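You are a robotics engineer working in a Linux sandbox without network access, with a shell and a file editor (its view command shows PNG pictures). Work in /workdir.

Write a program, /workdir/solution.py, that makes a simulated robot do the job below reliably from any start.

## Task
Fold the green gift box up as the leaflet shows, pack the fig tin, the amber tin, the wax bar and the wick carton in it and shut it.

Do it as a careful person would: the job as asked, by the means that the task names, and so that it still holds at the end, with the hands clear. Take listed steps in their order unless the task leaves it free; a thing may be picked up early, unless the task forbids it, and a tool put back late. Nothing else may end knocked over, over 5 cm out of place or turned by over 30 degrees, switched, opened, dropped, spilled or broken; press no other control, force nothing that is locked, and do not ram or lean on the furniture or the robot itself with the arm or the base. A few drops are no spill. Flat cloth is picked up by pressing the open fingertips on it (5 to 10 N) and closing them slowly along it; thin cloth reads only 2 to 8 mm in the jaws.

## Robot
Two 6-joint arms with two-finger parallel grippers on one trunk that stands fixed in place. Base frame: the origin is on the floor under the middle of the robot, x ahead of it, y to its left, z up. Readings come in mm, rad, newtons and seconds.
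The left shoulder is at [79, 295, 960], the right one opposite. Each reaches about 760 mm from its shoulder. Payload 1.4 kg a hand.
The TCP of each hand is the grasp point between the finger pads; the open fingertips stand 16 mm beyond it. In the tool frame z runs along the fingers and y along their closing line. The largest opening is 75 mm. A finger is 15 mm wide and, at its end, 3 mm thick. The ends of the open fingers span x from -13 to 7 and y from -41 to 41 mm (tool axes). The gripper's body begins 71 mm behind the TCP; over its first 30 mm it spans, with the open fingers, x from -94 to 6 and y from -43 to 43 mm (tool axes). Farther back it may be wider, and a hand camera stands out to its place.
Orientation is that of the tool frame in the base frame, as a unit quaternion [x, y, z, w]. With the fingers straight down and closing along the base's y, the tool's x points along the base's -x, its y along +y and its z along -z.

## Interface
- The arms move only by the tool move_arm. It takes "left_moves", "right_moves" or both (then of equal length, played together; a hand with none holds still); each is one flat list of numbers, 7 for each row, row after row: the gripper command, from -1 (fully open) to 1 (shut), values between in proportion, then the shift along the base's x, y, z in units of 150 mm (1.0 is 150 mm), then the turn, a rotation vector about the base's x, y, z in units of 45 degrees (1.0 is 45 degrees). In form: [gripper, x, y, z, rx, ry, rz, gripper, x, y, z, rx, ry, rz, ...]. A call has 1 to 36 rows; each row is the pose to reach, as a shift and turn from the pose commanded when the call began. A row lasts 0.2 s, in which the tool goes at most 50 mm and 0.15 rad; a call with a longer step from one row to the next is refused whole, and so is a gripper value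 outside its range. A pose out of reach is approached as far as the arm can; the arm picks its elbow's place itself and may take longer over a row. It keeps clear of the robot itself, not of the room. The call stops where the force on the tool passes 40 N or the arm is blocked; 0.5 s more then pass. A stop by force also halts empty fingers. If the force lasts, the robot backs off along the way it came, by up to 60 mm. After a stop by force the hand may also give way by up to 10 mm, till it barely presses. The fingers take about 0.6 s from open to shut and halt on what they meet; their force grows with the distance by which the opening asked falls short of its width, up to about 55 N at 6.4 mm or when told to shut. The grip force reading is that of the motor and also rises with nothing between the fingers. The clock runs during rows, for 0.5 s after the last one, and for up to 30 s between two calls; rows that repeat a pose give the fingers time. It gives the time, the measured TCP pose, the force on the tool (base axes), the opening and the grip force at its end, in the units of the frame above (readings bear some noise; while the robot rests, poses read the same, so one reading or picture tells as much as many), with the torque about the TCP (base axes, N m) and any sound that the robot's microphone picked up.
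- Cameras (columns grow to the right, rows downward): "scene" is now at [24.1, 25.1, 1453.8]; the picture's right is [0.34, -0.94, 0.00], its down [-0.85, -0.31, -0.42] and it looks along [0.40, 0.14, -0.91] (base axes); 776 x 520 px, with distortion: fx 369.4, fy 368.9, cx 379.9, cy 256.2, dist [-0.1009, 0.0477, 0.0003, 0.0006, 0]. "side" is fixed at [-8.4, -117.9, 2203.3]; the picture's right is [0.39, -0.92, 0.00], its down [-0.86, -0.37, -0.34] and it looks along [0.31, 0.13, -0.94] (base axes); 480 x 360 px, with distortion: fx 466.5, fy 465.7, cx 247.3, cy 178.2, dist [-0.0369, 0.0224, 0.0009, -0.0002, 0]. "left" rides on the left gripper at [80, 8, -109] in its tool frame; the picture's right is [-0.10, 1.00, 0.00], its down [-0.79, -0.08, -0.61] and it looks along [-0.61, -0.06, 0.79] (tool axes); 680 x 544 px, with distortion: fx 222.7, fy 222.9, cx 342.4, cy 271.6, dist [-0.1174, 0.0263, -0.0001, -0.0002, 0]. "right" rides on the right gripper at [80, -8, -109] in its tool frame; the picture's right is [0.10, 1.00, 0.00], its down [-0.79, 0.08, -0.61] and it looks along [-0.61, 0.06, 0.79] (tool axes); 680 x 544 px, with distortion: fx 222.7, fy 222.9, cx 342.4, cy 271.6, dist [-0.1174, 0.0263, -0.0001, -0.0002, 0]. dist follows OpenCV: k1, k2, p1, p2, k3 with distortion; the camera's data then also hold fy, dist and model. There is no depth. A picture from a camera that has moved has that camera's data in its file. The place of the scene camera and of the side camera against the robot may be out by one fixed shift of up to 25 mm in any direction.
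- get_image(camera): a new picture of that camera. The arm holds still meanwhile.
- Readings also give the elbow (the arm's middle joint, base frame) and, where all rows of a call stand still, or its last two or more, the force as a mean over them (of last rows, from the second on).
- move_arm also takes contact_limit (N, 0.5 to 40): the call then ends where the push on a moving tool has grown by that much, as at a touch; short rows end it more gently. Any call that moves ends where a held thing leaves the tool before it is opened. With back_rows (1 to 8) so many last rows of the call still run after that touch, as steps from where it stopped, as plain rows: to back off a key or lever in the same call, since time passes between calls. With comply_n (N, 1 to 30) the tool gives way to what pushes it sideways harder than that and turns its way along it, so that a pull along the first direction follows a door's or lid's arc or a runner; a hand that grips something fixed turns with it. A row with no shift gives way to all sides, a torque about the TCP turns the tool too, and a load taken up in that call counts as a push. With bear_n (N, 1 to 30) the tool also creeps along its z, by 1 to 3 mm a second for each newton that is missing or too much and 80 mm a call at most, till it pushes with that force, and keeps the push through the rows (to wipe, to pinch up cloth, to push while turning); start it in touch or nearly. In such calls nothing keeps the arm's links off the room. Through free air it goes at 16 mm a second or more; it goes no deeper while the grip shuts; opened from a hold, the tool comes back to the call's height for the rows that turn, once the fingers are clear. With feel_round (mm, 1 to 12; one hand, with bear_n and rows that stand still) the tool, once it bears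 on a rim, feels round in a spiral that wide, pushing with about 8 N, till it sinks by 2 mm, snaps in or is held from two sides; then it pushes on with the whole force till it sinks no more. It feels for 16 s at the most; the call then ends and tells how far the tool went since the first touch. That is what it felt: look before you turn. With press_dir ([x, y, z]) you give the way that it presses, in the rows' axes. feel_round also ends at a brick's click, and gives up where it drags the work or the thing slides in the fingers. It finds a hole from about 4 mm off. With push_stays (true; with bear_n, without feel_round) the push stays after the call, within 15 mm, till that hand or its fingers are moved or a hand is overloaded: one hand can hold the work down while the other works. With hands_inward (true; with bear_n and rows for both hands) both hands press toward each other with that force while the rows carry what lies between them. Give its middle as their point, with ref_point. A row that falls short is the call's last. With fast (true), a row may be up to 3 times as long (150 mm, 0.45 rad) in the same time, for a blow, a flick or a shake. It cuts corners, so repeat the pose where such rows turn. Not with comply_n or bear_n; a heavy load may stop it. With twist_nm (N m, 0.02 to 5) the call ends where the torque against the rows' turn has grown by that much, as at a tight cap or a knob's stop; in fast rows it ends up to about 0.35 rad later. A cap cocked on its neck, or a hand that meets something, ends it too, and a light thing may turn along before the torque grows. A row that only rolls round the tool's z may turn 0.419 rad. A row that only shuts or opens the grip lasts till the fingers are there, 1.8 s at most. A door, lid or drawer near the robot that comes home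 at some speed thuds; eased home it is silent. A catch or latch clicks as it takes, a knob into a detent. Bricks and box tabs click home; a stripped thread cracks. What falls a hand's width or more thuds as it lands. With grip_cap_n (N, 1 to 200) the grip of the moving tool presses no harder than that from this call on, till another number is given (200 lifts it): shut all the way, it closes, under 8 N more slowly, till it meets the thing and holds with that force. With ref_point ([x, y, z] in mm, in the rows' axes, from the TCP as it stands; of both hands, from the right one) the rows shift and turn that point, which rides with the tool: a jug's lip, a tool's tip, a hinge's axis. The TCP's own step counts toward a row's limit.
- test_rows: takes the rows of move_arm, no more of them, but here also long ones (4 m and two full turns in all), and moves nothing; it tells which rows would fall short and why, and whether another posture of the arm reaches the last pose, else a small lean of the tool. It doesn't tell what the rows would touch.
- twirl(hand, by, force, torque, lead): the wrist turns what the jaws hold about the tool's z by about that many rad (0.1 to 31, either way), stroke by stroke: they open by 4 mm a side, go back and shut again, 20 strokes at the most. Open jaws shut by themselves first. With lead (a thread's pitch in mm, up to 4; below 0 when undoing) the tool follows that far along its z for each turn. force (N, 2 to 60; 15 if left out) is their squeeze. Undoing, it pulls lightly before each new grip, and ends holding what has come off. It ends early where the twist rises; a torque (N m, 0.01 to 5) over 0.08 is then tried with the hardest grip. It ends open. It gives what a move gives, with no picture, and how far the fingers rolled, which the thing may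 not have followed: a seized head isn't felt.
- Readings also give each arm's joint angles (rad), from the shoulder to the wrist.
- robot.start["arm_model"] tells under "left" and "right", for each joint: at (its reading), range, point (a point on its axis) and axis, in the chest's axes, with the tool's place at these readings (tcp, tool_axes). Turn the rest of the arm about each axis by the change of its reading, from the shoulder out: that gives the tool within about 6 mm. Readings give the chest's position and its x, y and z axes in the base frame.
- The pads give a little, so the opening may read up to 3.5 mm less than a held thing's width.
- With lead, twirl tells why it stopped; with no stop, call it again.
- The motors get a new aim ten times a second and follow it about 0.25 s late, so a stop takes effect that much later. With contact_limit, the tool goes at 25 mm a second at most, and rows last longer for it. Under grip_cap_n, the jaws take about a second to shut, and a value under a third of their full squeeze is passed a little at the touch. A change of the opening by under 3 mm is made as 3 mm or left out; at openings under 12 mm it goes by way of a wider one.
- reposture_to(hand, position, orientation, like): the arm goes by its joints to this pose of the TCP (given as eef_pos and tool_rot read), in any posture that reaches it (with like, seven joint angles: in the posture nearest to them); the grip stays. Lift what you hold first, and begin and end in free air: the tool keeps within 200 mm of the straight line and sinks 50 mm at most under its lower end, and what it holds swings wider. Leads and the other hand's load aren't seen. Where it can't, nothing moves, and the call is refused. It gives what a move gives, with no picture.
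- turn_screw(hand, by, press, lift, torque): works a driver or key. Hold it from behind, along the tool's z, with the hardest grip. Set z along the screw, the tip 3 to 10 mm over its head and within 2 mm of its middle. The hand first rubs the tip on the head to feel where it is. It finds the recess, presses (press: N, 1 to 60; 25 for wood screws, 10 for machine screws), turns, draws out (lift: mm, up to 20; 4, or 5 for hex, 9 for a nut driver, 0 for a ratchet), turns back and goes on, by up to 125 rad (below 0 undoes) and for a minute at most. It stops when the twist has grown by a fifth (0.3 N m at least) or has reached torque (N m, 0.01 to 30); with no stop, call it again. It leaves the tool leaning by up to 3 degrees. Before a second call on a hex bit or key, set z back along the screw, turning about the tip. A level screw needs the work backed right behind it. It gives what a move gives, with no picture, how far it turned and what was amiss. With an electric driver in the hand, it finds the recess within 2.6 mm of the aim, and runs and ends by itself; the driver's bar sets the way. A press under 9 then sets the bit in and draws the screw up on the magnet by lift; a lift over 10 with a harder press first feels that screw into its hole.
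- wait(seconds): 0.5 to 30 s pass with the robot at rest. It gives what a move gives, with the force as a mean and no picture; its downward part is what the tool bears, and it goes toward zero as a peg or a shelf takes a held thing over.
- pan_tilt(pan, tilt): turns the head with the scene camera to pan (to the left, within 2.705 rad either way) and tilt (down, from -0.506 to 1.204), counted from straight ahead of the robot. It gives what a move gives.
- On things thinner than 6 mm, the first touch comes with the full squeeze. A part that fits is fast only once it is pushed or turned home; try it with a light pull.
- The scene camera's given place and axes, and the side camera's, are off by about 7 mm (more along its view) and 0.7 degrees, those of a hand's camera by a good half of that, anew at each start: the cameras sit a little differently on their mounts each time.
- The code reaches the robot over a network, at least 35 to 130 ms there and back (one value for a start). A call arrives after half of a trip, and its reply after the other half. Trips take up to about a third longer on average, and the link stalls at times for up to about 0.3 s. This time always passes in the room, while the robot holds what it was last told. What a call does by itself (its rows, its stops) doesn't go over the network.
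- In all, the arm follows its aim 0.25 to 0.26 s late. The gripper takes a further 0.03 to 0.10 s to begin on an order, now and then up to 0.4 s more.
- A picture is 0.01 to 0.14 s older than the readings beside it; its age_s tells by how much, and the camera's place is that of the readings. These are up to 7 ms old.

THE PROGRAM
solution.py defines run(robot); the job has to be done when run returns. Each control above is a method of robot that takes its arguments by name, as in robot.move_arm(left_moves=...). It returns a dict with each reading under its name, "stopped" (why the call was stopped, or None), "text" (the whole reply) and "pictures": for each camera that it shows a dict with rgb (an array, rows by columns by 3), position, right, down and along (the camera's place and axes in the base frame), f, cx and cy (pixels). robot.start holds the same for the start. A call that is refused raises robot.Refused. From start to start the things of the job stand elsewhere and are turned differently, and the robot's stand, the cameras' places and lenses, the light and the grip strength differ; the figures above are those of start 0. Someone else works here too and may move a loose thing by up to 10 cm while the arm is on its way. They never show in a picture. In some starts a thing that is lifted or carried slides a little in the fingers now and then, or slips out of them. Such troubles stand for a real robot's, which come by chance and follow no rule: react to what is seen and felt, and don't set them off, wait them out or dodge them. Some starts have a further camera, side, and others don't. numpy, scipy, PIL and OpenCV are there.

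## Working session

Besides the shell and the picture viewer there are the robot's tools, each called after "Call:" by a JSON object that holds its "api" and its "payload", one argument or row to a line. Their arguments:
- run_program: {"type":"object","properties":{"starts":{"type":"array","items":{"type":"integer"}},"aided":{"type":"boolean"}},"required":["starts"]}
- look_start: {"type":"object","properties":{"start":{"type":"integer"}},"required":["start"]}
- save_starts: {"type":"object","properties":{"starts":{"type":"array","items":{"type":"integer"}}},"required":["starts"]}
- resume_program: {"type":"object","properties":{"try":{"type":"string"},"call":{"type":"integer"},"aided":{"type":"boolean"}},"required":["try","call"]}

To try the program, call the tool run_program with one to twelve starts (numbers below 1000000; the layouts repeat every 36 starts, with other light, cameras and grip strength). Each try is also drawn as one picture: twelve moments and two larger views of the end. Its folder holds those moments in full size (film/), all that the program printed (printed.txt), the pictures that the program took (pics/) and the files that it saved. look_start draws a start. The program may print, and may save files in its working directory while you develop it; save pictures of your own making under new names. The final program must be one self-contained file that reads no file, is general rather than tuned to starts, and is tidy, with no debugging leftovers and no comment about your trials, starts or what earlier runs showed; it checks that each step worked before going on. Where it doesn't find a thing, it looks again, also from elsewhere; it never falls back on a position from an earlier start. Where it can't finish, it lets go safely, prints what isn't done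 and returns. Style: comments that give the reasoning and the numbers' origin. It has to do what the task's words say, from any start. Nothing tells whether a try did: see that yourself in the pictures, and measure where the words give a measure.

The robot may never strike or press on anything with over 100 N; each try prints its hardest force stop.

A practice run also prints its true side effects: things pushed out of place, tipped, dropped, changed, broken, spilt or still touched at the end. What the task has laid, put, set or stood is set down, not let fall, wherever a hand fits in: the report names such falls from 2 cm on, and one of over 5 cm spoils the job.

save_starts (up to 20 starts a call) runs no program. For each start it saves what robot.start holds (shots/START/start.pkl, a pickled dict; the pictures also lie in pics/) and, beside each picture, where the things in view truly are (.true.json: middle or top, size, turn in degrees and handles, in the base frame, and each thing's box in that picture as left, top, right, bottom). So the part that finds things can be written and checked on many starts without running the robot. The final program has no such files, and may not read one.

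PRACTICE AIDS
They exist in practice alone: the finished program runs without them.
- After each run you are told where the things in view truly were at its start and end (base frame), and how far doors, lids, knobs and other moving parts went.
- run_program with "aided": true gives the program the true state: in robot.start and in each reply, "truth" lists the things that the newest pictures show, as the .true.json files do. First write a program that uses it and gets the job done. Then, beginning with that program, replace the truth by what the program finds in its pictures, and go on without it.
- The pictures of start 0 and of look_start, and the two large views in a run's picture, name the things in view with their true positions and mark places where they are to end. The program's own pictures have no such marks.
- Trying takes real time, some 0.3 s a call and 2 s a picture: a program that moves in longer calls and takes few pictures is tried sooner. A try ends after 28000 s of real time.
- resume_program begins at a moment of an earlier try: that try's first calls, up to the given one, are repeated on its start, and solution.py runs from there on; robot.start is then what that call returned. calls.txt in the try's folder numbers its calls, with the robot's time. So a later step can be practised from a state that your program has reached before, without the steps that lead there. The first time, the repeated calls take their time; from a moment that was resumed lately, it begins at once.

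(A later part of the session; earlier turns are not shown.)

Call:
{"api": "run_program", "payload": {
  "starts": [0,1,2,3,4,5],
  "aided": true
}}

```text
start 0: the program ran to its end; ended at 687 s after 370 calls; force stops 0; side effects: none; picture: runs/103_start0/film.png
truly, at the start (base frame, mm): green gift box middle [463.0, 64.0, 741.0], turned -139.0 degrees; fig tin middle [475.0, -266.0, 749.0], turned -104.0 degrees; green gift box inside top [464.0, 63.0, 742.0], turned -139.0 degrees; amber tin middle [344.0, -116.0, 749.0], turned 149.0 degrees; wax bar middle [602.0, 284.0, 749.0], turned -70.0 degrees; wick carton middle [424.0, 386.0, 749.0], turned 168.0 degrees; green gift box inner wall middle [370.0, 174.0, 741.0], turned to -0.0 degrees (shut 90.0, open 0.0); green gift box wall top middle [387.0, 153.0, 741.0], turned to -0.0 degrees (shut 90.0, open 0.0); green gift box front wall middle [405.0, 133.0, 741.0], turned to -0.0 degrees (shut 90.0, open 0.0); green gift box right front ear middle [320.0, 63.0, 741.0], turned to -0.0 degrees (shut 90.0, open 0.0); green gift box left front ear middle [488.0, 206.0, 741.0], turned to -0.0 degrees (shut 90.0, open 0.0); green gift box right side middle [379.0, -7.0, 741.0], turned to -0.0 degrees (shut 90.0, open 0.0); green gift box left side middle [548.0, 136.0, 741.0], turned to -0.0 degrees (shut 90.0, open 0.0); kettle switch middle [557.0, -737.0, 838.0], turned to 0.0 degrees (shut 0.0, open 14.0); green gift box back wall middle [522.0, -4.0, 741.0], turned to -0.0 degrees (shut 90.0, open 0.0); kettle lid middle [655.0, -685.0, 1015.0], turned to -0.0 degrees (shut 0.0, open 82.0)
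truly, at the end (base frame, mm): green gift box middle [320.0, 54.0, 741.0], turned -171.0 degrees; fig tin middle [273.0, 73.0, 752.0], turned -140.0 degrees; green gift box inside top [320.0, 53.0, 742.0], turned -171.0 degrees; amber tin middle [282.0, 14.0, 752.0], turned 174.0 degrees; wax bar middle [602.0, 284.0, 749.0], turned -70.0 degrees; wick carton middle [424.0, 386.0, 749.0], turned 168.0 degrees; green gift box lid flap middle [354.0, -173.0, 822.0], turned to 54.7 degrees (shut 90.0, open 0.0); green gift box wall top middle [310.0, 117.0, 790.0], turned to 90.5 degrees (shut 90.0, open 0.0); green gift box left front ear middle [367.0, 125.0, 766.0], turned to 89.6 degrees (shut 90.0, open 0.0); green gift box lid middle [345.0, -112.0, 781.0], turned to -0.3 degrees (shut 90.0, open 0.0); green gift box right lid wing middle [265.0, -121.0, 799.0], turned to 94.5 degrees (shut 90.0, open 0.0); green gift box front wall middle [310.0, 119.0, 766.0], turned to 89.4 degrees (shut 90.0, open 0.0); green gift box left lid wing middle [424.0, -96.0, 799.0], turned to 96.5 degrees (shut 90.0, open 0.0); green gift box inner wall middle [310.0, 113.0, 766.0], turned to 88.6 degrees (shut 90.0, open 0.0); green gift box right front ear middle [253.0, 108.0, 766.0], turned to 89.6 degrees (shut 90.0, open 0.0); green gift box left side middle [405.0, 67.0, 766.0], turned to 89.5 degrees (shut 90.0, open 0.0)
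truly, parts that move: green gift box inner wall turns from 90 (shut) to 0 (open) degrees: -0 at the start, -0 to 100 on the way, 88.6 at the end; green gift box wall top turns from 90 (shut) to 0 (open) degrees: -0 at the start, -0 to 100.7 on the way, 90.5 at the end; green gift box front wall turns from 90 (shut) to 0 (open) degrees: -0 at the start, -0 to 90.6 on the way, 89.4 at the end; green gift box right front ear turns from 90 (shut) to 0 (open) degrees: -0 at the start, -65.5 to 172 on the way, 89.6 at the end; green gift box left front ear turns from 90 (shut) to 0 (open) degrees: -0 at the start, -71.7 to 171.9 on the way, 89.6 at the end; green gift box right side turns from 90 (shut) to 0 (open) degrees: -0 at the start, -0 to 157.9 on the way, 89.2 at the end; green gift box left side turns from 90 (shut) to 0 (open) degrees: -0 at the start, -0 to 160 on the way, 89.5 at the end; kettle switch turns from 0 (shut) to 14 (open) degrees: 0 at the start, 0 to 0 on the way, 0 at the end
pack the wax bar: the left arm is too short
pack the wax bar: the left arm is too short
pack the wax bar: the left arm is too short
pack the wax bar: the left arm is too short
pack the wax bar: the left arm is too short
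pack the wax bar: the left arm is too short
pack the wax bar: the left arm is too short
pack the wax bar: the left arm is too short

start 1: the program ran to its end; ended at 164 s after 91 calls; force stops 0; side effects: none; picture: runs/103_start1/film.png
truly, at the start (base frame, mm): green gift box middle [501.0, 145.0, 741.0], turned 93.0 degrees; fig tin middle [377.0, -121.0, 749.0], turned 73.0 degrees; green gift box inside top [499.0, 145.0, 742.0], turned 93.0 degrees; amber tin middle [640.0, -79.0, 749.0], turned 173.0 degrees; wax bar middle [594.0, 451.0, 749.0], turned 24.0 degrees; wick carton middle [465.0, 368.0, 749.0], turned -61.0 degrees; green gift box left lid wing middle [327.0, 36.0, 741.0], turned to 0.0 degrees (shut 90.0, open 0.0); slat twenty-nine of the second blind middle [262.0, 755.0, 989.0], turned to 0.0 degrees (shut -45.0, open 35.0); slat thirty of the second blind middle [262.0, 755.0, 944.0], turned to 0.0 degrees (shut -45.0, open 35.0); slat twenty-eight of the second blind middle [262.0, 755.0, 1035.0], turned to 0.0 degrees (shut -45.0, open 35.0); slat thirty-one of the second blind middle [262.0, 755.0, 899.0], turned to 0.0 degrees (shut -45.0, open 35.0); green gift box left back ear middle [417.0, 31.0, 741.0], turned to 0.0 degrees (shut 90.0, open 0.0); green gift box lid flap middle [244.0, 133.0, 741.0], turned to -0.0 degrees (shut 90.0, open 0.0); slat twenty-seven of the second blind middle [262.0, 755.0, 1080.0], turned to 0.0 degrees (shut -45.0, open 35.0); green gift box lid middle [325.0, 137.0, 741.0], turned to -0.0 degrees (shut 90.0, open 0.0); slat thirty-two of the second blind middle [262.0, 755.0, 854.0], turned to 0.0 degrees (shut -45.0, open 35.0)
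truly, at the end (base frame, mm): green gift box middle [501.0, 147.0, 741.0], turned 93.0 degrees; fig tin middle [583.0, -243.0, 749.0], turned -2.0 degrees; green gift box inside top [500.0, 147.0, 743.0], turned 93.0 degrees; amber tin middle [381.0, -251.0, 749.0], turned 128.0 degrees; wax bar middle [594.0, 451.0, 749.0], turned 24.0 degrees; wick carton middle [465.0, 368.0, 749.0], turned -61.0 degrees; green gift box right lid wing middle [317.0, 237.0, 741.0], turned to 0.0 degrees (shut 90.0, open 0.0); green gift box right back ear middle [406.0, 252.0, 741.0], turned to 0.0 degrees (shut 90.0, open 0.0); green gift box lid middle [326.0, 137.0, 741.0], turned to -0.0 degrees (shut 90.0, open 0.0); green gift box back wall middle [411.0, 142.0, 741.0], turned to 0.0 degrees (shut 90.0, open 0.0); green gift box right side middle [495.0, 257.0, 741.0], turned to 0.0 degrees (shut 90.0, open 0.0); green gift box lid flap middle [245.0, 132.0, 741.0], turned to -0.0 degrees (shut 90.0, open 0.0); green gift box left back ear middle [417.0, 49.0, 765.0], turned to -9.1 degrees (shut 90.0, open 0.0); green gift box left lid wing middle [328.0, 36.0, 741.0], turned to 0.0 degrees (shut 90.0, open 0.0); green gift box left side middle [506.0, 58.0, 766.0], turned to 83.9 degrees (shut 90.0, open 0.0); green gift box right front ear middle [587.0, 262.0, 741.0], turned to 0.0 degrees (shut 90.0, open 0.0)
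truly, parts that move: green gift box left lid wing turns from 90 (shut) to 0 (open) degrees: 0 at the start, 0 to 0 on the way, 0 at the end; slat twenty-nine of the second blind turns from -45 (shut) to 35 (open) degrees: 0 at the start, 0 to 0 on the way, 0 at the end; slat thirty of the second blind turns from -45 (shut) to 35 (open) degrees: 0 at the start, 0 to 0 on the way, 0 at the end; slat twenty-eight of the second blind turns from -45 (shut) to 35 (open) degrees: 0 at the start, 0 to 0 on the way, 0 at the end; slat thirty-one of the second blind turns from -45 (shut) to 35 (open) degrees: 0 at the start, 0 to 0 on the way, 0 at the end; green gift box left back ear turns from 90 (shut) to 0 (open) degrees: 0 at the start, -26.2 to 0 on the way, -9.1 at the end; green gift box lid flap turns from 90 (shut) to 0 (open) degrees: -0 at the start, -0 to -0 on the way, -0 at the end; slat twenty-seven of the second blind turns from -45 (shut) to 35 (open) degrees: 0 at the start, 0 to 0 on the way, 0 at the end
fold the right side: the box is not as expected
fold the right side: the box is not as expected
fold the right side: the box is not as expected
fold the right side: the box is not as expected

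start 2: the program ran to its end; ended at 646 s after 341 calls; force stops 0; side effects: none; picture: runs/103_start2/film.png
truly, at the start (base frame, mm): green gift box middle [454.0, -44.0, 741.0], turned -71.0 degrees; fig tin middle [352.0, -303.0, 749.0], turned -64.0 degrees; green gift box inside top [456.0, -43.0, 742.0], turned -71.0 degrees; amber tin middle [723.0, -170.0, 749.0], turned -81.0 degrees; wax bar middle [444.0, 307.0, 749.0], turned 156.0 degrees; wick carton middle [388.0, 174.0, 749.0], turned -46.0 degrees; green gift box right front ear middle [404.0, -179.0, 741.0], turned to -0.0 degrees (shut 90.0, open 0.0); green gift box inner wall middle [319.0, -91.0, 741.0], turned to -0.0 degrees (shut 90.0, open 0.0); green gift box wall top middle [344.0, -83.0, 741.0], turned to -0.0 degrees (shut 90.0, open 0.0); green gift box front wall middle [369.0, -74.0, 741.0], turned to -0.0 degrees (shut 90.0, open 0.0); green gift box right side middle [491.0, -148.0, 741.0], turned to -0.0 degrees (shut 90.0, open 0.0); green gift box left front ear middle [331.0, 30.0, 741.0], turned to -0.0 degrees (shut 90.0, open 0.0); green gift box left side middle [418.0, 60.0, 741.0], turned to -0.0 degrees (shut 90.0, open 0.0); green gift box right back ear middle [575.0, -119.0, 741.0], turned to 0.0 degrees (shut 90.0, open 0.0); green gift box back wall middle [539.0, -14.0, 741.0], turned to -0.0 degrees (shut 90.0, open 0.0); green gift box left back ear middle [502.0, 90.0, 741.0], turned to 0.0 degrees (shut 90.0, open 0.0)
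truly, at the end (base frame, mm): green gift box middle [364.0, 15.0, 741.0], turned -178.0 degrees; fig tin middle [322.0, 42.0, 752.0], turned 29.0 degrees; green gift box inside top [364.0, 13.0, 742.0], turned -178.0 degrees; amber tin middle [723.0, -170.0, 749.0], turned -81.0 degrees; wax bar middle [444.0, 307.0, 749.0], turned 156.0 degrees; wick carton middle [522.0, 240.0, 749.0], turned -75.0 degrees; green gift box wall top middle [362.0, 78.0, 790.0], turned to 89.9 degrees (shut 90.0, open 0.0); green gift box right front ear middle [305.0, 75.0, 765.0], turned to 89.6 degrees (shut 90.0, open 0.0); green gift box right side middle [279.0, 11.0, 766.0], turned to 90.9 degrees (shut 90.0, open 0.0); green gift box inner wall middle [362.0, 74.0, 766.0], turned to 89.3 degrees (shut 90.0, open 0.0); green gift box front wall middle [362.0, 81.0, 766.0], turned to 89.4 degrees (shut 90.0, open 0.0); green gift box right back ear middle [308.0, -50.0, 765.0], turned to 91.3 degrees (shut 90.0, open 0.0); green gift box left front ear middle [419.0, 80.0, 766.0], turned to 89.6 degrees (shut 90.0, open 0.0); green gift box back wall middle [368.0, -75.0, 746.0], turned to 12.0 degrees (shut 90.0, open 0.0); green gift box left side middle [451.0, 18.0, 766.0], turned to 89.7 degrees (shut 90.0, open 0.0); green gift box left back ear middle [427.0, -45.0, 765.0], turned to 91.0 degrees (shut 90.0, open 0.0)
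truly, parts that move: green gift box right front ear turns from 90 (shut) to 0 (open) degrees: -0 at the start, -27.7 to 166.6 on the way, 89.6 at the end; green gift box inner wall turns from 90 (shut) to 0 (open) degrees: -0 at the start, -0 to 108 on the way, 89.3 at the end; green gift box wall top turns from 90 (shut) to 0 (open) degrees: -0 at the start, -0 to 99.4 on the way, 89.9 at the end; green gift box front wall turns from 90 (shut) to 0 (open) degrees: -0 at the start, -0.2 to 90.6 on the way, 89.4 at the end; green gift box right side turns from 90 (shut) to 0 (open) degrees: -0 at the start, -0 to 148.2 on the way, 90.9 at the end; green gift box left front ear turns from 90 (shut) to 0 (open) degrees: -0 at the start, -73.1 to 172 on the way, 89.6 at the end; green gift box left side turns from 90 (shut) to 0 (open) degrees: -0 at the start, -0 to 160.3 on the way, 89.7 at the end; green gift box right back ear turns from 90 (shut) to 0 (open) degrees: 0 at the start, -27.7 to 171.4 on the way, 91.3 at the end

start 3: the program ran to its end; ended at 696 s after 373 calls; force stops 0; side effects: none; picture: runs/103_start3/film.png
truly, at the start (base frame, mm): green gift box middle [465.0, -108.0, 741.0], turned -93.0 degrees; fig tin middle [721.0, -292.0, 749.0], turned -63.0 degrees; green gift box inside top [467.0, -108.0, 742.0], turned -93.0 degrees; amber tin middle [493.0, -373.0, 749.0], turned 46.0 degrees; wax bar middle [359.0, 144.0, 749.0], turned 155.0 degrees; wick carton middle [522.0, 118.0, 749.0], turned 65.0 degrees; slat thirty of the second blind middle [212.0, 555.0, 944.0], turned to 0.0 degrees (shut -45.0, open 35.0); slat twenty-nine of the second blind middle [212.0, 555.0, 989.0], turned to 0.0 degrees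 (shut -45.0, open 35.0); slat thirty-one of the second blind middle [212.0, 555.0, 899.0], turned to 0.0 degrees (shut -45.0, open 35.0); slat twenty-eight of the second blind middle [212.0, 555.0, 1035.0], turned to 0.0 degrees (shut -45.0, open 35.0); slat thirty-two of the second blind middle [212.0, 555.0, 854.0], turned to 0.0 degrees (shut -45.0, open 35.0); slat twenty-seven of the second blind middle [212.0, 555.0, 1080.0], turned to 0.0 degrees (shut -45.0, open 35.0); slat thirty-three of the second blind middle [212.0, 555.0, 809.0], turned to 0.0 degrees (shut -45.0, open 35.0); slat thirty-four of the second blind middle [212.0, 555.0, 763.0], turned to 0.0 degrees (shut -45.0, open 35.0); slat thirty-five of the second blind middle [212.0, 555.0, 718.0], turned to 0.0 degrees (shut -45.0, open 35.0); green gift box right front ear middle [367.0, -213.0, 741.0], turned to -0.0 degrees (shut 90.0, open 0.0)
truly, at the end (base frame, mm): green gift box middle [376.0, 27.0, 741.0], turned -176.0 degrees; fig tin middle [721.0, -292.0, 749.0], turned -63.0 degrees; green gift box inside top [376.0, 25.0, 743.0], turned -176.0 degrees; amber tin middle [493.0, -373.0, 749.0], turned 46.0 degrees; wax bar middle [512.0, 207.0, 749.0], turned 77.0 degrees; wick carton middle [574.0, 190.0, 749.0], turned -14.0 degrees; green gift box lid flap middle [393.0, -230.0, 741.0], turned to 0.1 degrees (shut 90.0, open 0.0); green gift box wall top middle [369.0, 122.0, 782.0], turned to 31.2 degrees (shut 90.0, open 0.0); green gift box inner wall middle [371.0, 100.0, 791.0], turned to 82.3 degrees (shut 90.0, open 0.0); green gift box lid middle [387.0, -149.0, 741.0], turned to -0.0 degrees (shut 90.0, open 0.0); green gift box right lid wing middle [287.0, -158.0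, 741.0], turned to 0.6 degrees (shut 90.0, open 0.0); green gift box front wall middle [370.0, 107.0, 760.0], turned to 51.6 degrees (shut 90.0, open 0.0); green gift box right front ear middle [312.0, 85.0, 768.0], turned to 90.0 degrees (shut 90.0, open 0.0); green gift box left front ear middle [430.0, 94.0, 767.0], turned to 88.5 degrees (shut 90.0, open 0.0); green gift box left lid wing middle [488.0, -145.0, 742.0], turned to 0.9 degrees (shut 90.0, open 0.0); green gift box back wall middle [382.0, -63.0, 741.0], turned to -0.0 degrees (shut 90.0, open 0.0)
truly, parts that move: slat thirty of the second blind turns from -45 (shut) to 35 (open) degrees: 0 at the start, 0 to 0 on the way, 0 at the end; slat twenty-nine of the second blind turns from -45 (shut) to 35 (open) degrees: 0 at the start, 0 to 0 on the way, 0 at the end; slat thirty-one of the second blind turns from -45 (shut) to 35 (open) degrees: 0 at the start, 0 to 0 on the way, 0 at the end; slat twenty-eight of the second blind turns from -45 (shut) to 35 (open) degrees: 0 at the start, 0 to 0 on the way, 0 at the end; slat thirty-two of the second blind turns from -45 (shut) to 35 (open) degrees: 0 at the start, 0 to 0 on the way, 0 at the end; slat twenty-seven of the second blind turns from -45 (shut) to 35 (open) degrees: 0 at the start, 0 to 0 on the way, 0 at the end; slat thirty-three of the second blind turns from -45 (shut) to 35 (open) degrees: 0 at the start, 0 to 0 on the way, 0 at the end; slat thirty-four of the second blind turns from -45 (shut) to 35 (open) degrees: 0 at the start, 0 to 0 on the way, 0 at the end
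put the wick carton aside: the left arm is too short
fold the left side: the box is not as expected
fold and lock the front wall: the box is not as expected

start 4: the program ran to its end; ended at 682 s after 354 calls; force stops 0; side effects: none; picture: runs/103_start4/film.png
truly, at the start (base frame, mm): green gift box middle [315.0, -25.0, 741.0], turned -67.0 degrees; fig tin middle [580.0, -297.0, 749.0], turned -171.0 degrees; green gift box inside top [316.0, -25.0, 742.0], turned -67.0 degrees; amber tin middle [396.0, -219.0, 749.0], turned -125.0 degrees; wax bar middle [302.0, 232.0, 749.0], turned 153.0 degrees; wick carton middle [486.0, 304.0, 749.0], turned 164.0 degrees; green gift box left back ear middle [355.0, 111.0, 741.0], turned to 0.0 degrees (shut 90.0, open 0.0); green gift box left side middle [272.0, 77.0, 741.0], turned to 0.0 degrees (shut 90.0, open 0.0); green gift box left lid wing middle [441.0, 136.0, 741.0], turned to 0.0 degrees (shut 90.0, open 0.0); green gift box back wall middle [398.0, 9.0, 741.0], turned to -0.0 degrees (shut 90.0, open 0.0); green gift box left front ear middle [188.0, 41.0, 741.0], turned to -0.0 degrees (shut 90.0, open 0.0); green gift box lid middle [477.0, 42.0, 741.0], turned to -0.0 degrees (shut 90.0, open 0.0); green gift box front wall middle [232.0, -60.0, 741.0], turned to -0.0 degrees (shut 90.0, open 0.0); green gift box wall top middle [207.0, -70.0, 741.0], turned to -0.0 degrees (shut 90.0, open 0.0); green gift box inner wall middle [182.0, -80.0, 741.0], turned to -0.0 degrees (shut 90.0, open 0.0); green gift box right back ear middle [440.0, -93.0, 741.0], turned to 0.0 degrees (shut 90.0, open 0.0)
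truly, at the end (base frame, mm): green gift box middle [381.0, 16.0, 741.0], turned -178.0 degrees; fig tin middle [580.0, -297.0, 749.0], turned -171.0 degrees; green gift box inside top [381.0, 15.0, 743.0], turned -178.0 degrees; amber tin middle [317.0, -315.0, 749.0], turned 130.0 degrees; wax bar middle [238.0, 224.0, 749.0], turned -105.0 degrees; wick carton middle [486.0, 304.0, 749.0], turned 164.0 degrees; green gift box lid flap middle [391.0, -240.0, 741.0], turned to 0.0 degrees (shut 90.0, open 0.0); green gift box wall top middle [377.0, 113.0, 781.0], turned to 52.8 degrees (shut 90.0, open 0.0); green gift box lid middle [387.0, -159.0, 741.0], turned to 0.0 degrees (shut 90.0, open 0.0); green gift box right lid wing middle [287.0, -166.0, 741.0], turned to 0.1 degrees (shut 90.0, open 0.0); green gift box inner wall middle [378.0, 89.0, 789.0], turned to 64.5 degrees (shut 90.0, open 0.0); green gift box front wall middle [377.0, 98.0, 760.0], turned to 49.4 degrees (shut 90.0, open 0.0); green gift box right front ear middle [321.0, 77.0, 766.0], turned to 89.8 degrees (shut 90.0, open 0.0); green gift box left lid wing middle [488.0, -158.0, 742.0], turned to 1.0 degrees (shut 90.0, open 0.0); green gift box left front ear middle [435.0, 81.0, 765.0], turned to 89.1 degrees (shut 90.0, open 0.0); green gift box back wall middle [384.0, -74.0, 741.0], turned to -0.0 degrees (shut 90.0, open 0.0)
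truly, parts that move: green gift box left back ear turns from 90 (shut) to 0 (open) degrees: 0 at the start, -75.1 to 172 on the way, 91.6 at the end; green gift box left side turns from 90 (shut) to 0 (open) degrees: 0 at the start, 0 to 160.8 on the way, 90.5 at the end; green gift box left lid wing turns from 90 (shut) to 0 (open) degrees: 0 at the start, 0 to 1.1 on the way, 1 at the end; green gift box back wall turns from 90 (shut) to 0 (open) degrees: -0 at the start, -0.4 to 1.7 on the way, -0 at the end; green gift box left front ear turns from 90 (shut) to 0 (open) degrees: -0 at the start, -75.1 to 172 on the way, 89.1 at the end; green gift box lid turns from 90 (shut) to 0 (open) degrees: -0 at the start, -0 to 1.2 on the way, 0 at the end; green gift box front wall turns from 90 (shut) to 0 (open) degrees: -0 at the start, -0 to 90.6 on the way, 49.4 at the end; green gift box wall top turns from 90 (shut) to 0 (open) degrees: -0 at the start, -0 to 99.8 on the way, 52.8 at the end
fold and lock the front wall: the box is not as expected

start 5: the program ran to its end; ended at 747 s after 408 calls; force stops 0; side effects: none; picture: runs/103_start5/film.png
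truly, at the start (base frame, mm): green gift box middle [393.0, 10.0, 741.0], turned -87.0 degrees; fig tin middle [394.0, -256.0, 749.0], turned -8.0 degrees; green gift box inside top [394.0, 10.0, 742.0], turned -87.0 degrees; amber tin middle [289.0, -238.0, 749.0], turned 72.0 degrees; wax bar middle [336.0, 375.0, 749.0], turned -24.0 degrees; wick carton middle [324.0, 214.0, 749.0], turned -25.0 degrees; green gift box left side middle [387.0, 120.0, 741.0], turned to -0.0 degrees (shut 90.0, open 0.0); green gift box left front ear middle [295.0, 115.0, 741.0], turned to -0.0 degrees (shut 90.0, open 0.0); green gift box right front ear middle [307.0, -106.0, 741.0], turned to -0.0 degrees (shut 90.0, open 0.0); green gift box left back ear middle [476.0, 125.0, 741.0], turned to 0.0 degrees (shut 90.0, open 0.0); green gift box wall top middle [276.0, 3.0, 741.0], turned to -0.0 degrees (shut 90.0, open 0.0); green gift box inner wall middle [249.0, 2.0, 741.0], turned to -0.0 degrees (shut 90.0, open 0.0); green gift box front wall middle [303.0, 5.0, 741.0], turned to -0.0 degrees (shut 90.0, open 0.0); green gift box right side middle [399.0, -101.0, 741.0], turned to -0.0 degrees (shut 90.0, open 0.0); green gift box back wall middle [483.0, 14.0, 741.0], turned to -0.0 degrees (shut 90.0, open 0.0); green gift box left lid wing middle [566.0, 120.0, 741.0], turned to 0.0 degrees (shut 90.0, open 0.0)
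truly, at the end (base frame, mm): green gift box middle [338.0, 44.0, 741.0], turned -176.0 degrees; fig tin middle [294.0, 70.0, 752.0], turned -16.0 degrees; green gift box inside top [338.0, 43.0, 742.0], turned -176.0 degrees; amber tin middle [297.0, 8.0, 752.0], turned 61.0 degrees; wax bar middle [386.0, 43.0, 751.0], turned -86.0 degrees; wick carton middle [344.0, 44.0, 751.0], turned -87.0 degrees; green gift box wall top middle [334.0, 107.0, 790.0], turned to 90.2 degrees (shut 90.0, open 0.0); green gift box front wall middle [334.0, 110.0, 766.0], turned to 89.4 degrees (shut 90.0, open 0.0); green gift box left front ear middle [391.0, 111.0, 766.0], turned to 89.6 degrees (shut 90.0, open 0.0); green gift box inner wall middle [334.0, 104.0, 766.0], turned to 89.0 degrees (shut 90.0, open 0.0); green gift box lid flap middle [335.0, 100.0, 764.0], turned to 85.5 degrees (shut 90.0, open 0.0); green gift box right front ear middle [277.0, 104.0, 766.0], turned to 89.6 degrees (shut 90.0, open 0.0); green gift box lid middle [338.0, 38.0, 787.0], turned to 94.4 degrees (shut 90.0, open 0.0); green gift box left side middle [424.0, 50.0, 766.0], turned to 89.5 degrees (shut 90.0, open 0.0); green gift box left lid wing middle [419.0, 46.0, 769.0], turned to 95.2 degrees (shut 90.0, open 0.0); green gift box back wall middle [342.0, -22.0, 766.0], turned to 88.1 degrees (shut 90.0, open 0.0)
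truly, parts that move: green gift box left side turns from 90 (shut) to 0 (open) degrees: -0 at the start, -0 to 160.8 on the way, 89.5 at the end; green gift box left front ear turns from 90 (shut) to 0 (open) degrees: -0 at the start, -74.5 to 172 on the way, 89.6 at the end; green gift box right front ear turns from 90 (shut) to 0 (open) degrees: -0 at the start, -41.9 to 167.8 on the way, 89.6 at the end; green gift box left back ear turns from 90 (shut) to 0 (open) degrees: 0 at the start, -74.4 to 172 on the way, 89.5 at the end; green gift box wall top turns from 90 (shut) to 0 (open) degrees: -0 at the start, -0 to 101.1 on the way, 90.2 at the end; green gift box inner wall turns from 90 (shut) to 0 (open) degrees: -0 at the start, -0.1 to 97.2 on the way, 89 at the end; green gift box front wall turns from 90 (shut) to 0 (open) degrees: -0 at the start, -0 to 90.5 on the way, 89.4 at the end; green gift box right side turns from 90 (shut) to 0 (open) degrees: -0 at the start, -0 to 151.8 on the way, 89.6 at the end
pack the fig tin: the fig tin is not where it was
pack the fig tin: the fig tin is not between the fingers
pack the fig tin: the fig tin is not between the fingers
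```

```bash
cd /workdir; ./S 10[3-8] 170 14
```

```text
== 103_start0
PLAN [272 -344] [664 216 0] ('right', ('left', 0, 0), ('right', 0, 0, 0)) [460 71 -49]1.0 [390 0 0]1.0 [380 40 -88]0.5 [370 0 -122]1.0 [360 -20 -48]1.0 [370 0 -88]1.0 [32
   look 59 s  266/315  box [459 73] -49 off [-6 6 -1] 0.9 rs=58(57) rfe=-33(0) rbe=-33(0) OFF
  => fold the right side False | rs=57
   look 64 r  201/227 [-1 2 -0] box [459 71] -49 off [-6 4 -1] 0.8 rs=56(57) rfe=-34(0) rbe=-33(0) OFF
   look 160 l  158/221 [-2 4 -2] box [375 40] -88 off [-8 5 -1] 1.4 ls=84(90) OFF
LIMIT left -9.0
BLOCKED the left arm is too short
  => pack the wax bar False | iw=89 wt=90 fw=89 rfe=90 lfe=90 rs=89 ls=90 bw=21 lbe=92 rbe=92 lw=96 rw=94 f=55
LIMIT left -9.0
BLOCKED the left arm is too short
  => pack the wax bar False | iw=89 wt=90 fw=89 rfe=90 lfe=90 rs=89 ls=90 bw=21 lbe=92 rbe=92 lw=96 rw=94 f=55
LIMIT left -9.0
BLOCKED the left arm is too short
  => pack the wax bar False | iw=89 wt=90 fw=89 rfe=90 lfe=90 rs=89 ls=90 bw=21 lbe=92 rbe=92 lw=96 rw=94 f=55
== 103_start1
PLAN [340 -312] [716 256 -4] ('left', ('left', 180, 15), ('right', 180, 15, 0)) [510 136 -179]1.0 [410 0 0]1.0 [430 80 -88]0.5 [370 0 -122]1.0 [350 0 -48]1.0 [370 0 -88]1
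   look 47 s  249/288  box [511 136] -178 off [10 -11 0] -1.4 ls=121(84) lbe=-33(-9) OFF
   look 72 l RAISED 96/169 [0 0 0] box [511 136] -178 off [10 -11 0] -1.4 ls=121(84) lbe=-33(-9) lfe=-32(-9) OFF
BLOCKED the box is not as expected
   look 75 s  218/259  box [510 136] -178 off [9 -11 0] -1.3 ls=121(84) lbe=-33(-9) rs=-2(0) OFF
  => fold the right side False | lbe=-9 ls=84 lfe=-9
   look 77 l RAISED 96/171 [0 0 0] box [510 136] -178 off [9 -11 0] -1.3 ls=121(84) lbe=-33(-9) lfe=-31(-9) OFF
BLOCKED the box is not as expected
   look 80 s  216/254  box [510 136] -178 off [9 -11 0] -1.3 ls=122(84) lbe=-34(-9) rs=-1(0) OFF
  => fold the right side False | lbe=-9 ls=84 lfe=-9
   look 82 l RAISED 96/167 [0 0 0] box [510 136] -178 off [9 -11 0] -1.3 ls=122(84) lbe=-34(-9) lfe=-30(-9) OFF
BLOCKED the box is not as expected
   look 85 s  216/250  box [510 136] -178 off [9 -11 0] -1.3 ls=122(84) lbe=-34(-9) rs=3(0) OFF
  => fold the right side False | lbe=-9 ls=84 lfe=-9
== 103_start2
PLAN [272 -452] [652 120 -4] ('right', ('right', 0, 0), ('right', 0, 15, 0)) [449 -45 19]0.6 [390 0 0]1.0 [380 20 -88]0.5 [370 0 -122]1.0 [360 -20 -48]1.0 [370 0 -88]1.0 
   look 34 r  111/121 [1 -1 0] box [449 -45] 19 off [-4 -1 -2] -0.0 rs=10(15) OFF
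   look 47 s  279/338  box [448 -45] 19 off [-5 -1 -2] -0.1 rfe=-30(-10) rs=86(84) rbe=-33(-10) OFF
   look 61 r  165/206 [0 -0 -1] box [448 -45] 19 off [-5 -1 -2] -0.2 rfe=-30(-10) rbe=-33(-10) OFF
   look 66 r  146/208 [-2 2 -1] box [392 -3] 0 off [-6 -1 -2] 0.3 rfe=-29(-10) rbe=-33(-10) OFF
   look 70 l  150/208 [-2 0 -0] box [393 -3] -0 off [-5 -1 -2] -0.2 rfe=-29(-10) OFF
   look 79 l  152/189 [3 -0 0] box [391 -3] 0 off [-7 -1 -2] 0.1 rfe=-28(-10) ls=14(15) OFF
   look 92 s  259/321  box [391 -2] -0 off [-7 0 -2] -0.3 rfe=-20(-10) ls=91(89) OFF
   look 131 l  180/238 [1 5 2] box [373 22] -87 off [-10 -0 -2] -0.4 ls=84(90) OFF
   look 183 l  124/151 [4 -8 -1] box [383 22] -89 off [-5 2 -2] -0.7 iw=99(107) wt=81(71) fw=89(90) OFF
   look 194 s  326/371  box [382 22] -89 off [-6 2 -2] -0.7 iw=90(106) wt=90(72) fw=89(90) OFF
  => fold and lock the front wall False | rfe=90 iw=106 wt=72 fw=90 rs=90 lfe=90 ls=90 rbe=92 lbe=91
   look 196 r  192/217 [-2 -0 -1] box [382 21] -89 off [-6 1 -2] -0.7 iw=90(106) wt=90(72) OFF
   look 202 l  298/320 [1 -2 -1] box [384 21] -90 off [-5 -1 -4] -1.1 tilt 1 iw=90(105) wt=90(72) OFF
== 103_start3
PLAN [276 -512] [676 16 0] ('right', ('right', 0, 0), ('right', 0, 0, -70)) [461 -116 -5]1.0 [380 0 0]0.8 [380 20 -88]0.5 [370 0 -122]1.0 [360 -20 -48]1.0 [370 0 -88]1.0 
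   look 47 s  273/339  box [461 -116] -5 off [-4 -9 -1] -1.0 rbe=-33(-6) rfe=-32(-6) rs=85(84) OFF
LIMIT left -9.0
BLOCKED the left arm is too short
  => put the wick carton aside False | rfe=-6 rs=84 rbe=-6
   look 75 r  173/192 [0 -1 -0] box [460 -115] -5 off [-5 -8 -1] -1.1 rbe=-33(-6) rfe=-32(-6) OFF
   look 80 r  147/222 [-2 9 -1] box [384 -10] -2 off [-5 -5 -1] -2.1 rbe=-33(-6) rfe=-32(-6) OFF
   look 84 l RAISED 134/216 [0 0 0] box [384 -10] -2 off [-5 -5 -1] -2.1 rfe=-32(-6) OFF
BLOCKED the box is not as expected
   look 87 s  231/292  box [386 -10] -2 off [-3 -5 -1] -2.0 rbe=-33(-6) rfe=-31(-6) ls=-1(0) OFF
  => fold the left side False | rfe=-6 rs=84 rbe=-6
   look 90 l  138/219 [-2 0 -0] box [389 -10] -2 off [-0 -5 -1] -2.0 rfe=-31(-6) OFF
   look 99 l  138/186 [4 -1 1] box [385 -10] -2 off [-3 -7 -1] -0.9 rbe=-15(-6) rfe=-31(-6) ls=6(6) OFF
   look 112 s  257/329  box [384 -10] -2 off [-4 -6 -1] -1.4 rbe=-15(-6) rfe=-30(-6) ls=88(87) OFF
== 103_start4
PLAN [200 -404] [584 160 -2] ('right', ('right', 0, 0), ('right', 0, 0, 0)) [316 -28 22]1.0 [390 0 0]1.0 [380 20 -88]0.5 [370 0 -122]1.0 [360 -20 -48]1.0 [370 0 -88]1.0 [
   look 192 l  122/147 [2 -5 -1] box [384 18] -88 off [2 -1 -2] 0.1 fw=90(90) wt=82(71) iw=99(106) OFF
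   look 203 s  349/375  box [382 19] -88 off [1 -1 -2] -0.6 fw=89(90) wt=90(72) iw=90(104) OFF
  => fold and lock the front wall False | lbe=92 ls=90 lfe=90 fw=90 wt=72 iw=104 rbe=92 rfe=90 rs=90
   look 205 r  189/237 [0 -1 -0] box [382 19] -88 off [1 -1 -2] -0.8 wt=90(72) iw=90(104) OFF
   look 211 l  277/306 [-2 -1 -0] box [384 17] -89 off [2 -5 -4] -0.5 tilt 1 wt=90(72) iw=90(104) OFF
   look 213 l  226/262 [0 2 0] box [383 18] -88 off [1 -3 -2] -0.9 fw=90(52) wt=89(54) iw=90(62) OFF
  => fold and lock the front wall False | lbe=92 ls=91 lfe=89 fw=52 wt=56 iw=61 rbe=92 rfe=90 rs=88
   look 272 s  420/467  box [389 20] -88 off [3 -2 -1] -0.7 fw=46(49) wt=60(54) iw=34(63) OFF
  => fold and lock the front wall False | lbe=92 ls=91 lfe=89 fw=49 wt=54 iw=63 rbe=92 rfe=90 rs=88
   look 274 r RAISED 125/200 [0 0 0] box [389 20] -88 off [3 -2 -1] -0.7 wt=60(54) iw=34(63) OFF
BLOCKED the box is not as expected
  => fold and lock the front wall False | lbe=92 ls=91 lfe=89 fw=49 wt=54 iw=63 rbe=92 rfe=90 rs=88
   look 311 s  425/465  box [393 21] -88 off [2 -2 -1] -0.1 fw=50(51) wt=58(54) iw=34(63) OFF
== 103_start5
PLAN [184 -360] [508 200 -6] ('left', ('left', 0, 0), ('left', 0, 0, 0)) [383 2 1]1.0 [390 -60 0]1.0 [380 20 -88]0.5 [370 0 -122]1.0 [360 -20 -48]1.0 [370 0 -88]1.0 [330 
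   look 92 s  330/348  box [391 -59] 1 off [-12 -8 -2] -1.5 rbe=-33(-19) rs=87(86) OFF
   look 100 s  329/345  box [391 -59] 1 off [-12 -8 -2] -1.5 rbe=-33(-19) ls=85(82) lfe=93(92) OFF
   look 108 s  330/349  box [391 -59] 1 off [-12 -8 -2] -1.5 rbe=-33(-19) ls=78(76) lbe=95(92) OFF
   look 116 s  345/370  box [391 -59] 1 off [-12 -8 -2] -1.5 rbe=-33(-19) rs=79(77) rfe=91(90) OFF
   look 233 s  342/368  box [371 -3] -122 off [-7 -8 -2] -2.3 lw=50(58) l=2(2) OFF
BLOCKED the fig tin is not where it was
  => pack the fig tin False | ls=90 lfe=90 rfe=90 lbe=92 wt=91 iw=88 fw=89 rs=91 bw=18 lw=96 rbe=91 f=55 rw=94
BLOCKED the fig tin is not between the fingers
  => pack the fig tin False | ls=90 lfe=90 rfe=90 lbe=92 wt=91 iw=88 fw=89 rs=91 bw=18 lw=96 rbe=91 f=55 rw=94
BLOCKED the fig tin is not between the fingers
  => pack the fig tin False | ls=90 lfe=90 rfe=90 lbe=92 wt=91 iw=88 fw=89 rs=91 bw=18 lw=96 rbe=91 f=55 rw=94
  => pack the amber tin False | ls=90 lfe=90 rfe=90 lbe=92 wt=91 iw=88 fw=89 rs=90 bw=17 lw=96 rbe=91 f=55 rw=94
   look 391 l  163/183 [0 1 -0] box [330 39] -88 off [-8 -7 -1] -1.6 f=62(55) l=63(62) bw=89(90) OFF
```

```bash
cd /workdir; cat F; ./T 103_start4 "TRY fold and lock the front wall 0" "TRY fold and lock the front wall 1" 38 125; echo; for s in 0 2 3 4 5; do echo "== $s"; grep -E "click|=> fold and lock" runs/103_start$s/log.txt | cut -c1-110; done
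```

```text
#!/bin/sh
# F run [from] [to] : the first try at the front wall
awk '/TRY fold and lock the front wall 0/,/TRY fold and lock the front wall 1/' $(ls -d runs/${1}* | tail -1)/log.txt | sed 's/ w0.0 g[34].//; s/^ \. //' | cut -c1-${4:-110} | grep -v " r \[" | sed -n "${2:-24},${3:-55}p"
168  l [-70 -60 55] is [-70 -61 56] F [-1 1 3] w41.2 g0  fw=89
169  l [-68 -60 50] is [-67 -61 53] F [-2 -0 4] w41.2 g0  iw=7 wt=32
170  l [-66 -60 47] is [-65 -60 50] F [-3 -0 5] w38.4 g1  iw=9 wt=39
171  l [-63 -60 44] is [-62 -60 46] F [-3 -0 7] w38.6 g1  iw=12 wt=52
172  l [-61 -60 41] is [-60 -61 41] F [-1 1 6] w34.7 g2  wt=67
173  l [-60 -60 41] is [-59 -60 43] F [-3 0 5] w30.2 g2  iw=15 wt=70
174  l [-59 -60 39] is [-58 -60 41] F [-4 -2 11] w27.4 g2  iw=22 wt=72
    STOP 175 row 3 (left hand): the held thing left the tool; the comman
176  l [-58 -60 38] is [-58 -60 41] F [-6 0 13] w23.0 g4  iw=29 wt=75
177  l [-58 -60 36] is [-58 -60 39] F [-6 1 17] w21.6 g8  iw=36
    STOP 178 row 3 (left hand): the held thing left the tool; the comman
179  l [-59 -60 36] is [-60 -60 37] F [-3 0 7] w16.5 g6  iw=40 wt=97 BOX[381 19 741 -87 0]
180  l [-59 -60 36] is [-60 -59 37] F [-3 1 6] w14.3 g10  iw=47 lfe=91 wt=100
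181  l [-52 -60 12] is [-52 -62 11] F [-3 -3 3] w29.1 g1  iw=51
182  l [-55 -60 11] is [-55 -62 7] F [-2 -2 2] w28.0 g0  iw=59
    STOP 183 row 5 (left hand): the held thing left the tool; the comman
184  l [-59 -60 11] is [-60 -60 7] F [3 3 1] w18.8 g2  iw=90 wt=78
185  l [-61 -60 13] is [-63 -60 7] F [3 2 -2] w11.2 g1  iw=106 wt=71
186  l [-64 -60 11] is [-64 -62 7] F [-4 -3 3] w12.0 g6  
187  l [-66 -60 9] is [-66 -62 7] F [-7 -4 6] w10.4 g34  iw=110 rfe=90
188  l [-65 -60 6] is [-64 -59 4] F [2 2 1] w12.9 g0  iw=107
189  l [-62 -60 3] is [-64 -58 3] F [3 3 3] w12.6 g0  
190  l [-58 -60 7] is [-60 -60 6] F [-1 -1 -0] w19.6 g0  
191  l [-62 55 70] is [-68 51 69] F [-2 -5 0] ['the right forearm leant on something, up to 5 N'] 
   look 192 l  122/147 [2 -5 -1] box [384 18] -88 off [2 -1 -2] 0.1 fw=90(90) wt=82(71) iw=99(106) OFF
193  l [-62 55 50] is [-63 56 51] F [-0 -0 3]  iw=106
194  l [-62 55 50] is [-65 56 49] F [0 1 10]  
195  l [-62 55 50] is [-64 55 49] F [-0 2 18]  
196  l [-62 55 50] is [-64 54 48] F [-2 -2 25]  
197  l [-62 55 50] is [-65 50 42] F [-1 -1 29]  iw=104
198  l [-62 55 90] is [-63 56 89] F [-0 0 -1]  
199  l [-207 -18 116] is [-207 -17 116] F [1 3 1]  
200  r [25 -86 21] is [26 -86 19] F [-1 2 -1] w1.7 g52  rs=90
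201  r [25 -86 84] is [26 -88 81] F [1 -0 -1] w39.5 g0  
202  r [242 -34 116] is [243 -37 114] F [-1 -3 0] w39.5 g0  
   look 203 s  349/375  box [382 19] -88 off [1 -1 -2] -0.6 fw=89(90) wt=90(72) iw=90(104) OFF
  => fold and lock the front wall False | lbe=92 ls=90 lfe=90 fw=90 wt=72 iw=104 rbe=92 rfe=90 rs=90
TRY fold and lock the front wall 1 call 203

== 0
    SOUND 207 heard: click, click
 . 207  l [-62 -60 3] is [-66 -60 4] F [1 2 3] w12.2 g0 ['heard: click, click'] 
  => fold and lock the front wall True | iw=89 wt=90 fw=89 rfe=90 lfe=90 rs=92 ls=90 lbe=92 rbe=92
== 2
  => fold and lock the front wall False | rfe=90 iw=106 wt=72 fw=90 rs=90 lfe=90 ls=90 rbe=92 lbe=91
    SOUND 227 heard: click, click
 . 227  l [-61 55 50] is [-63 54 47] F [-1 -3 16] w0.0 g41 ['heard: click, click'] iw=91 wt=88
  => fold and lock the front wall True | rfe=90 iw=88 wt=91 fw=89 rs=92 lfe=90 ls=90 rbe=92 lbe=91
== 3
  => fold and lock the front wall False | rfe=90 iw=62 lfe=88 ls=88 fw=52 wt=53 lbe=92 rs=86 rbe=92
  => fold and lock the front wall False | rfe=90 iw=68 lfe=88 ls=88 fw=50 wt=48 lbe=92 rs=85 rbe=92
  => fold and lock the front wall False | rfe=90 iw=70 lfe=88 ls=88 fw=52 wt=40 lbe=92 rs=85 rbe=92
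  => fold and lock the front wall False | rfe=90 iw=69 lfe=88 ls=88 fw=51 wt=48 lbe=92 rs=86 rbe=92
  => fold and lock the front wall False | rfe=90 iw=82 lfe=88 ls=88 fw=52 wt=31 lbe=92 rs=85 rbe=92
  => fold and lock the front wall False | rfe=90 iw=82 lfe=88 ls=88 fw=52 wt=31 lbe=92 rs=84 rbe=92
== 4
  => fold and lock the front wall False | lbe=92 ls=90 lfe=90 fw=90 wt=72 iw=104 rbe=92 rfe=90 rs=90
  => fold and lock the front wall False | lbe=92 ls=91 lfe=89 fw=52 wt=56 iw=61 rbe=92 rfe=90 rs=88
  => fold and lock the front wall False | lbe=92 ls=91 lfe=89 fw=49 wt=54 iw=63 rbe=92 rfe=90 rs=88
  => fold and lock the front wall False | lbe=92 ls=91 lfe=89 fw=49 wt=54 iw=63 rbe=92 rfe=90 rs=88
  => fold and lock the front wall False | lbe=92 ls=91 lfe=89 fw=51 wt=54 iw=63 rbe=92 rfe=90 rs=88
  => fold and lock the front wall False | lbe=92 ls=90 lfe=89 fw=49 wt=53 iw=64 rbe=92 rfe=90 rs=88
== 5
    SOUND 189 heard: click, click
 . 189  l [-66 -60 9] is [-67 -63 3] F [-4 -4 3] w12.6 g2 ['heard: click, click'] wt=84
  => fold and lock the front wall True | ls=90 lfe=90 rfe=90 lbe=92 wt=91 iw=88 fw=89 rs=92 rbe=92
```

```bash
cd /workdir; f(){ awk "/TRY fold and lock the front wall $2/,/=> fold and lock/" runs/103_start$1/log.txt | sed 's/ w0.0 g[34].//; s/^ \. //' | grep -v " r \[" | grep -v STOP | cut -c1-112; }; echo 0; f 0 0 | tail -21 | head -13; echo 5; f 5 0 | tail -21 | head -13;  echo 2; f 2 0 | tail -21 | head -18; echo 2b; f 2 1 | tail -32|head -29
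```

```text
0
199  l [-52 -60 12] is [-51 -61 13] F [-3 -3 4] w28.5 g2  iw=51
200  l [-55 -60 11] is [-53 -61 9] F [-3 -2 3] w28.0 g1  iw=57
202  l [-59 -60 11] is [-63 -59 7] F [1 1 -1] w18.7 g0  iw=100 wt=80 BOX[391 31 741 -89 0]
203  l [-61 -60 13] is [-64 -63 7] F [3 3 -2] w12.6 g0  
204  l [-64 -60 11] is [-66 -62 5] F [-3 -3 2] w12.8 g1  
205  l [-66 -60 9] is [-66 -62 5] F [-3 -2 3] w12.5 g2  iw=98 wt=82
206  l [-65 -60 6] is [-66 -61 5] F [3 3 2] w12.2 g0  
    SOUND 207 heard: click, click
207  l [-62 -60 3] is [-66 -60 4] F [1 2 3] w12.2 g0 ['heard: click, click'] 
208  l [-58 -60 7] is [-62 -64 5] F [-1 -1 -1] w20.2 g0  iw=96
209  l [-63 55 70] is [-65 55 70] F [-2 -5 -0]  
   look 210 l  120/138 [5 -7 -1] box [389 37] -88 off [-2 5 -1] 0.9 iw=99(96) fw=90(90) wt=82(83) 
211  l [-61 55 50] is [-62 55 50] F [1 1 3]  
5
183  l [-52 -60 12] is [-52 -59 14] F [-3 -3 4] w28.6 g1  iw=48
184  l [-55 -60 11] is [-54 -60 10] F [-3 -2 4] w28.1 g1  iw=54
186  l [-59 -60 11] is [-62 -59 9] F [1 2 1] w18.7 g0  iw=97 wt=82 BOX[396 21 741 -85 0]
187  l [-61 -60 13] is [-65 -65 5] F [3 3 -2] w12.8 g0  
188  l [-64 -60 11] is [-66 -63 3] F [-3 -3 2] w12.8 g0  
    SOUND 189 heard: click, click
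189  l [-66 -60 9] is [-67 -63 3] F [-4 -4 3] w12.6 g2 ['heard: click, click'] wt=84
190  l [-65 -60 6] is [-67 -61 3] F [3 3 2] w12.1 g0  
191  l [-62 -60 3] is [-66 -61 2] F [2 3 4] w12.1 g0  
192  l [-58 -60 7] is [-62 -64 4] F [-1 -0 -1] w20.2 g0  iw=95
193  l [-63 55 70] is [-68 51 66] F [-1 -2 -1] ['the right forearm leant on something, up to 4 N'] 
   look 194 l  126/150 [3 -6 -1] box [387 15] -88 off [-9 -6 -1] -1.6 fw=90(89) wt=82(84) iw=99(95) 
195  l [-61 55 50] is [-64 55 50] F [0 -1 1]  
2
170  l [-59 -60 36] is [-61 -58 37] F [-3 -0 5] w14.1 g12  
171  l [-52 -60 12] is [-53 -60 11] F [-3 -3 4] w27.8 g2  iw=54
172  l [-55 -60 11] is [-57 -62 8] F [-3 -2 3] w27.8 g1  iw=60
174  l [-59 -60 11] is [-60 -60 9] F [1 4 -0] w17.6 g8  fw=91 iw=91 lfe=92 rfe=92 wt=77
176  l [-61 -60 13] is [-65 -62 8] F [1 1 -1] w12.5 g0  iw=104 lfe=90 rfe=90 wt=72 BOX[388 20 741 -88 0]
177  l [-64 -60 11] is [-66 -62 7] F [-4 -3 3] w11.8 g1  iw=107
178  l [-66 -60 9] is [-68 -63 6] F [-4 -3 4] w12.5 g5  
179  l [-65 -60 6] is [-68 -61 5] F [2 2 2] w11.8 g2  
180  l [-62 -60 3] is [-67 -60 3] F [2 4 3] w11.5 g0  
181  l [-58 -60 7] is [-62 -65 5] F [-1 0 -1] w19.5 g0  
182  l [-62 55 70] is [-68 50 69] F [-1 -3 -0]  
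   look 183 l  124/151 [4 -8 -1] box [383 22] -89 off [-5 2 -2] -0.7 iw=99(107) wt=81(71) fw=89(90) OFF
184  l [-61 55 50] is [-63 56 51] F [1 -1 2]  
185  l [-61 55 50] is [-63 56 50] F [1 2 10]  
186  l [-61 55 50] is [-64 55 49] F [1 3 17]  
187  l [-61 55 50] is [-65 53 47] F [-1 -0 24]  
188  l [-61 55 50] is [-66 51 41] F [-0 1 28]  iw=106
189  l [-61 55 90] is [-63 56 91] F [1 3 -1]  
2b
   look 202 l  298/320 [1 -2 -1] box [384 21] -90 off [-5 -1 -4] -1.1 tilt 1 iw=90(105) wt=90(72) OFF
203  l [-140 -60 5] is [-140 -60 3] F [-0 -3 2]  
   look 204 l  270/300 [1 2 0] box [382 23] -90 off [-7 2 -2] -0.7 iw=90(105) wt=90(72) fw=94(90) OFF
205  l [-71 -60 32] is [-71 -61 31] F [-1 -2 2] w65.3 g0  
206  l [-43 -60 50] is [-39 -60 54] F [-3 -2 0] w65.3 g2  
207  l [-60 -60 41] is [-66 -64 31] F [2 1 4] w30.4 g1  fw=87 iw=74 wt=71
208  l [-59 -60 39] is [-62 -65 34] F [0 -0 -2] w27.5 g0  fw=85 iw=69 wt=67
209  l [-58 -60 38] is [-60 -64 36] F [-1 -2 -1] w24.0 g2  iw=68 wt=64
211  l [-58 -60 36] is [-61 -65 32] F [-2 0 14] w19.8 g7  iw=90 wt=54
212  l [-59 -60 36] is [-60 -65 33] F [-1 -0 6] w18.6 g20  fw=87 iw=83 wt=64
213  l [-59 -60 36] is [-60 -63 33] F [0 1 5] w15.7 g31  iw=90
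214  l [-52 -60 12] is [-52 -61 9] F [-2 -3 2] w28.8 g0  iw=84 wt=70
215  l [-55 -60 11] is [-57 -62 5] F [-3 -3 2] w26.9 g1  fw=88 iw=89 wt=72
216  l [-59 -60 11] is [-62 -60 4] F [3 3 -0] w17.3 g0  iw=100
217  l [-61 -60 13] is [-62 -60 5] F [3 3 -2] w13.1 g0  iw=103
218  l [-64 -60 11] is [-63 -62 5] F [-4 -3 3] w12.5 g2  iw=105
219  l [-66 -60 9] is [-66 -62 4] F [-2 -1 4] w12.5 g3  fw=90 iw=108
220  l [-65 -60 6] is [-66 -60 3] F [3 3 3] w12.2 g0  
221  l [-62 -60 3] is [-64 -60 2] F [1 2 4] w12.2 g0  
222  l [-58 -60 7] is [-62 -61 5] F [-3 -2 -0] w19.8 g0  
223  l [-62 55 70] is [-65 53 67] F [-1 -3 1]  iw=107
   look 224 l  113/143 [1 -6 -1] box [386 23] -89 off [-4 2 -1] -0.4 iw=99(107) wt=81(72) fw=89(90) OFF
225  l [-61 55 50] is [-62 55 51] F [-1 -2 3]  
226  l [-61 55 50] is [-63 55 50] F [-1 -3 9]  wt=74
    SOUND 227 heard: click, click
227  l [-61 55 50] is [-63 54 47] F [-1 -3 16] ['heard: click, click'] iw=91 wt=88
228  l [-61 55 50] is [-63 54 46] F [-2 -2 24]  iw=89 wt=91
229  l [-61 55 50] is [-65 49 40] F [-1 -1 28]  
230  l [-61 55 90] is [-63 55 85] F [-0 0 -1]  
```

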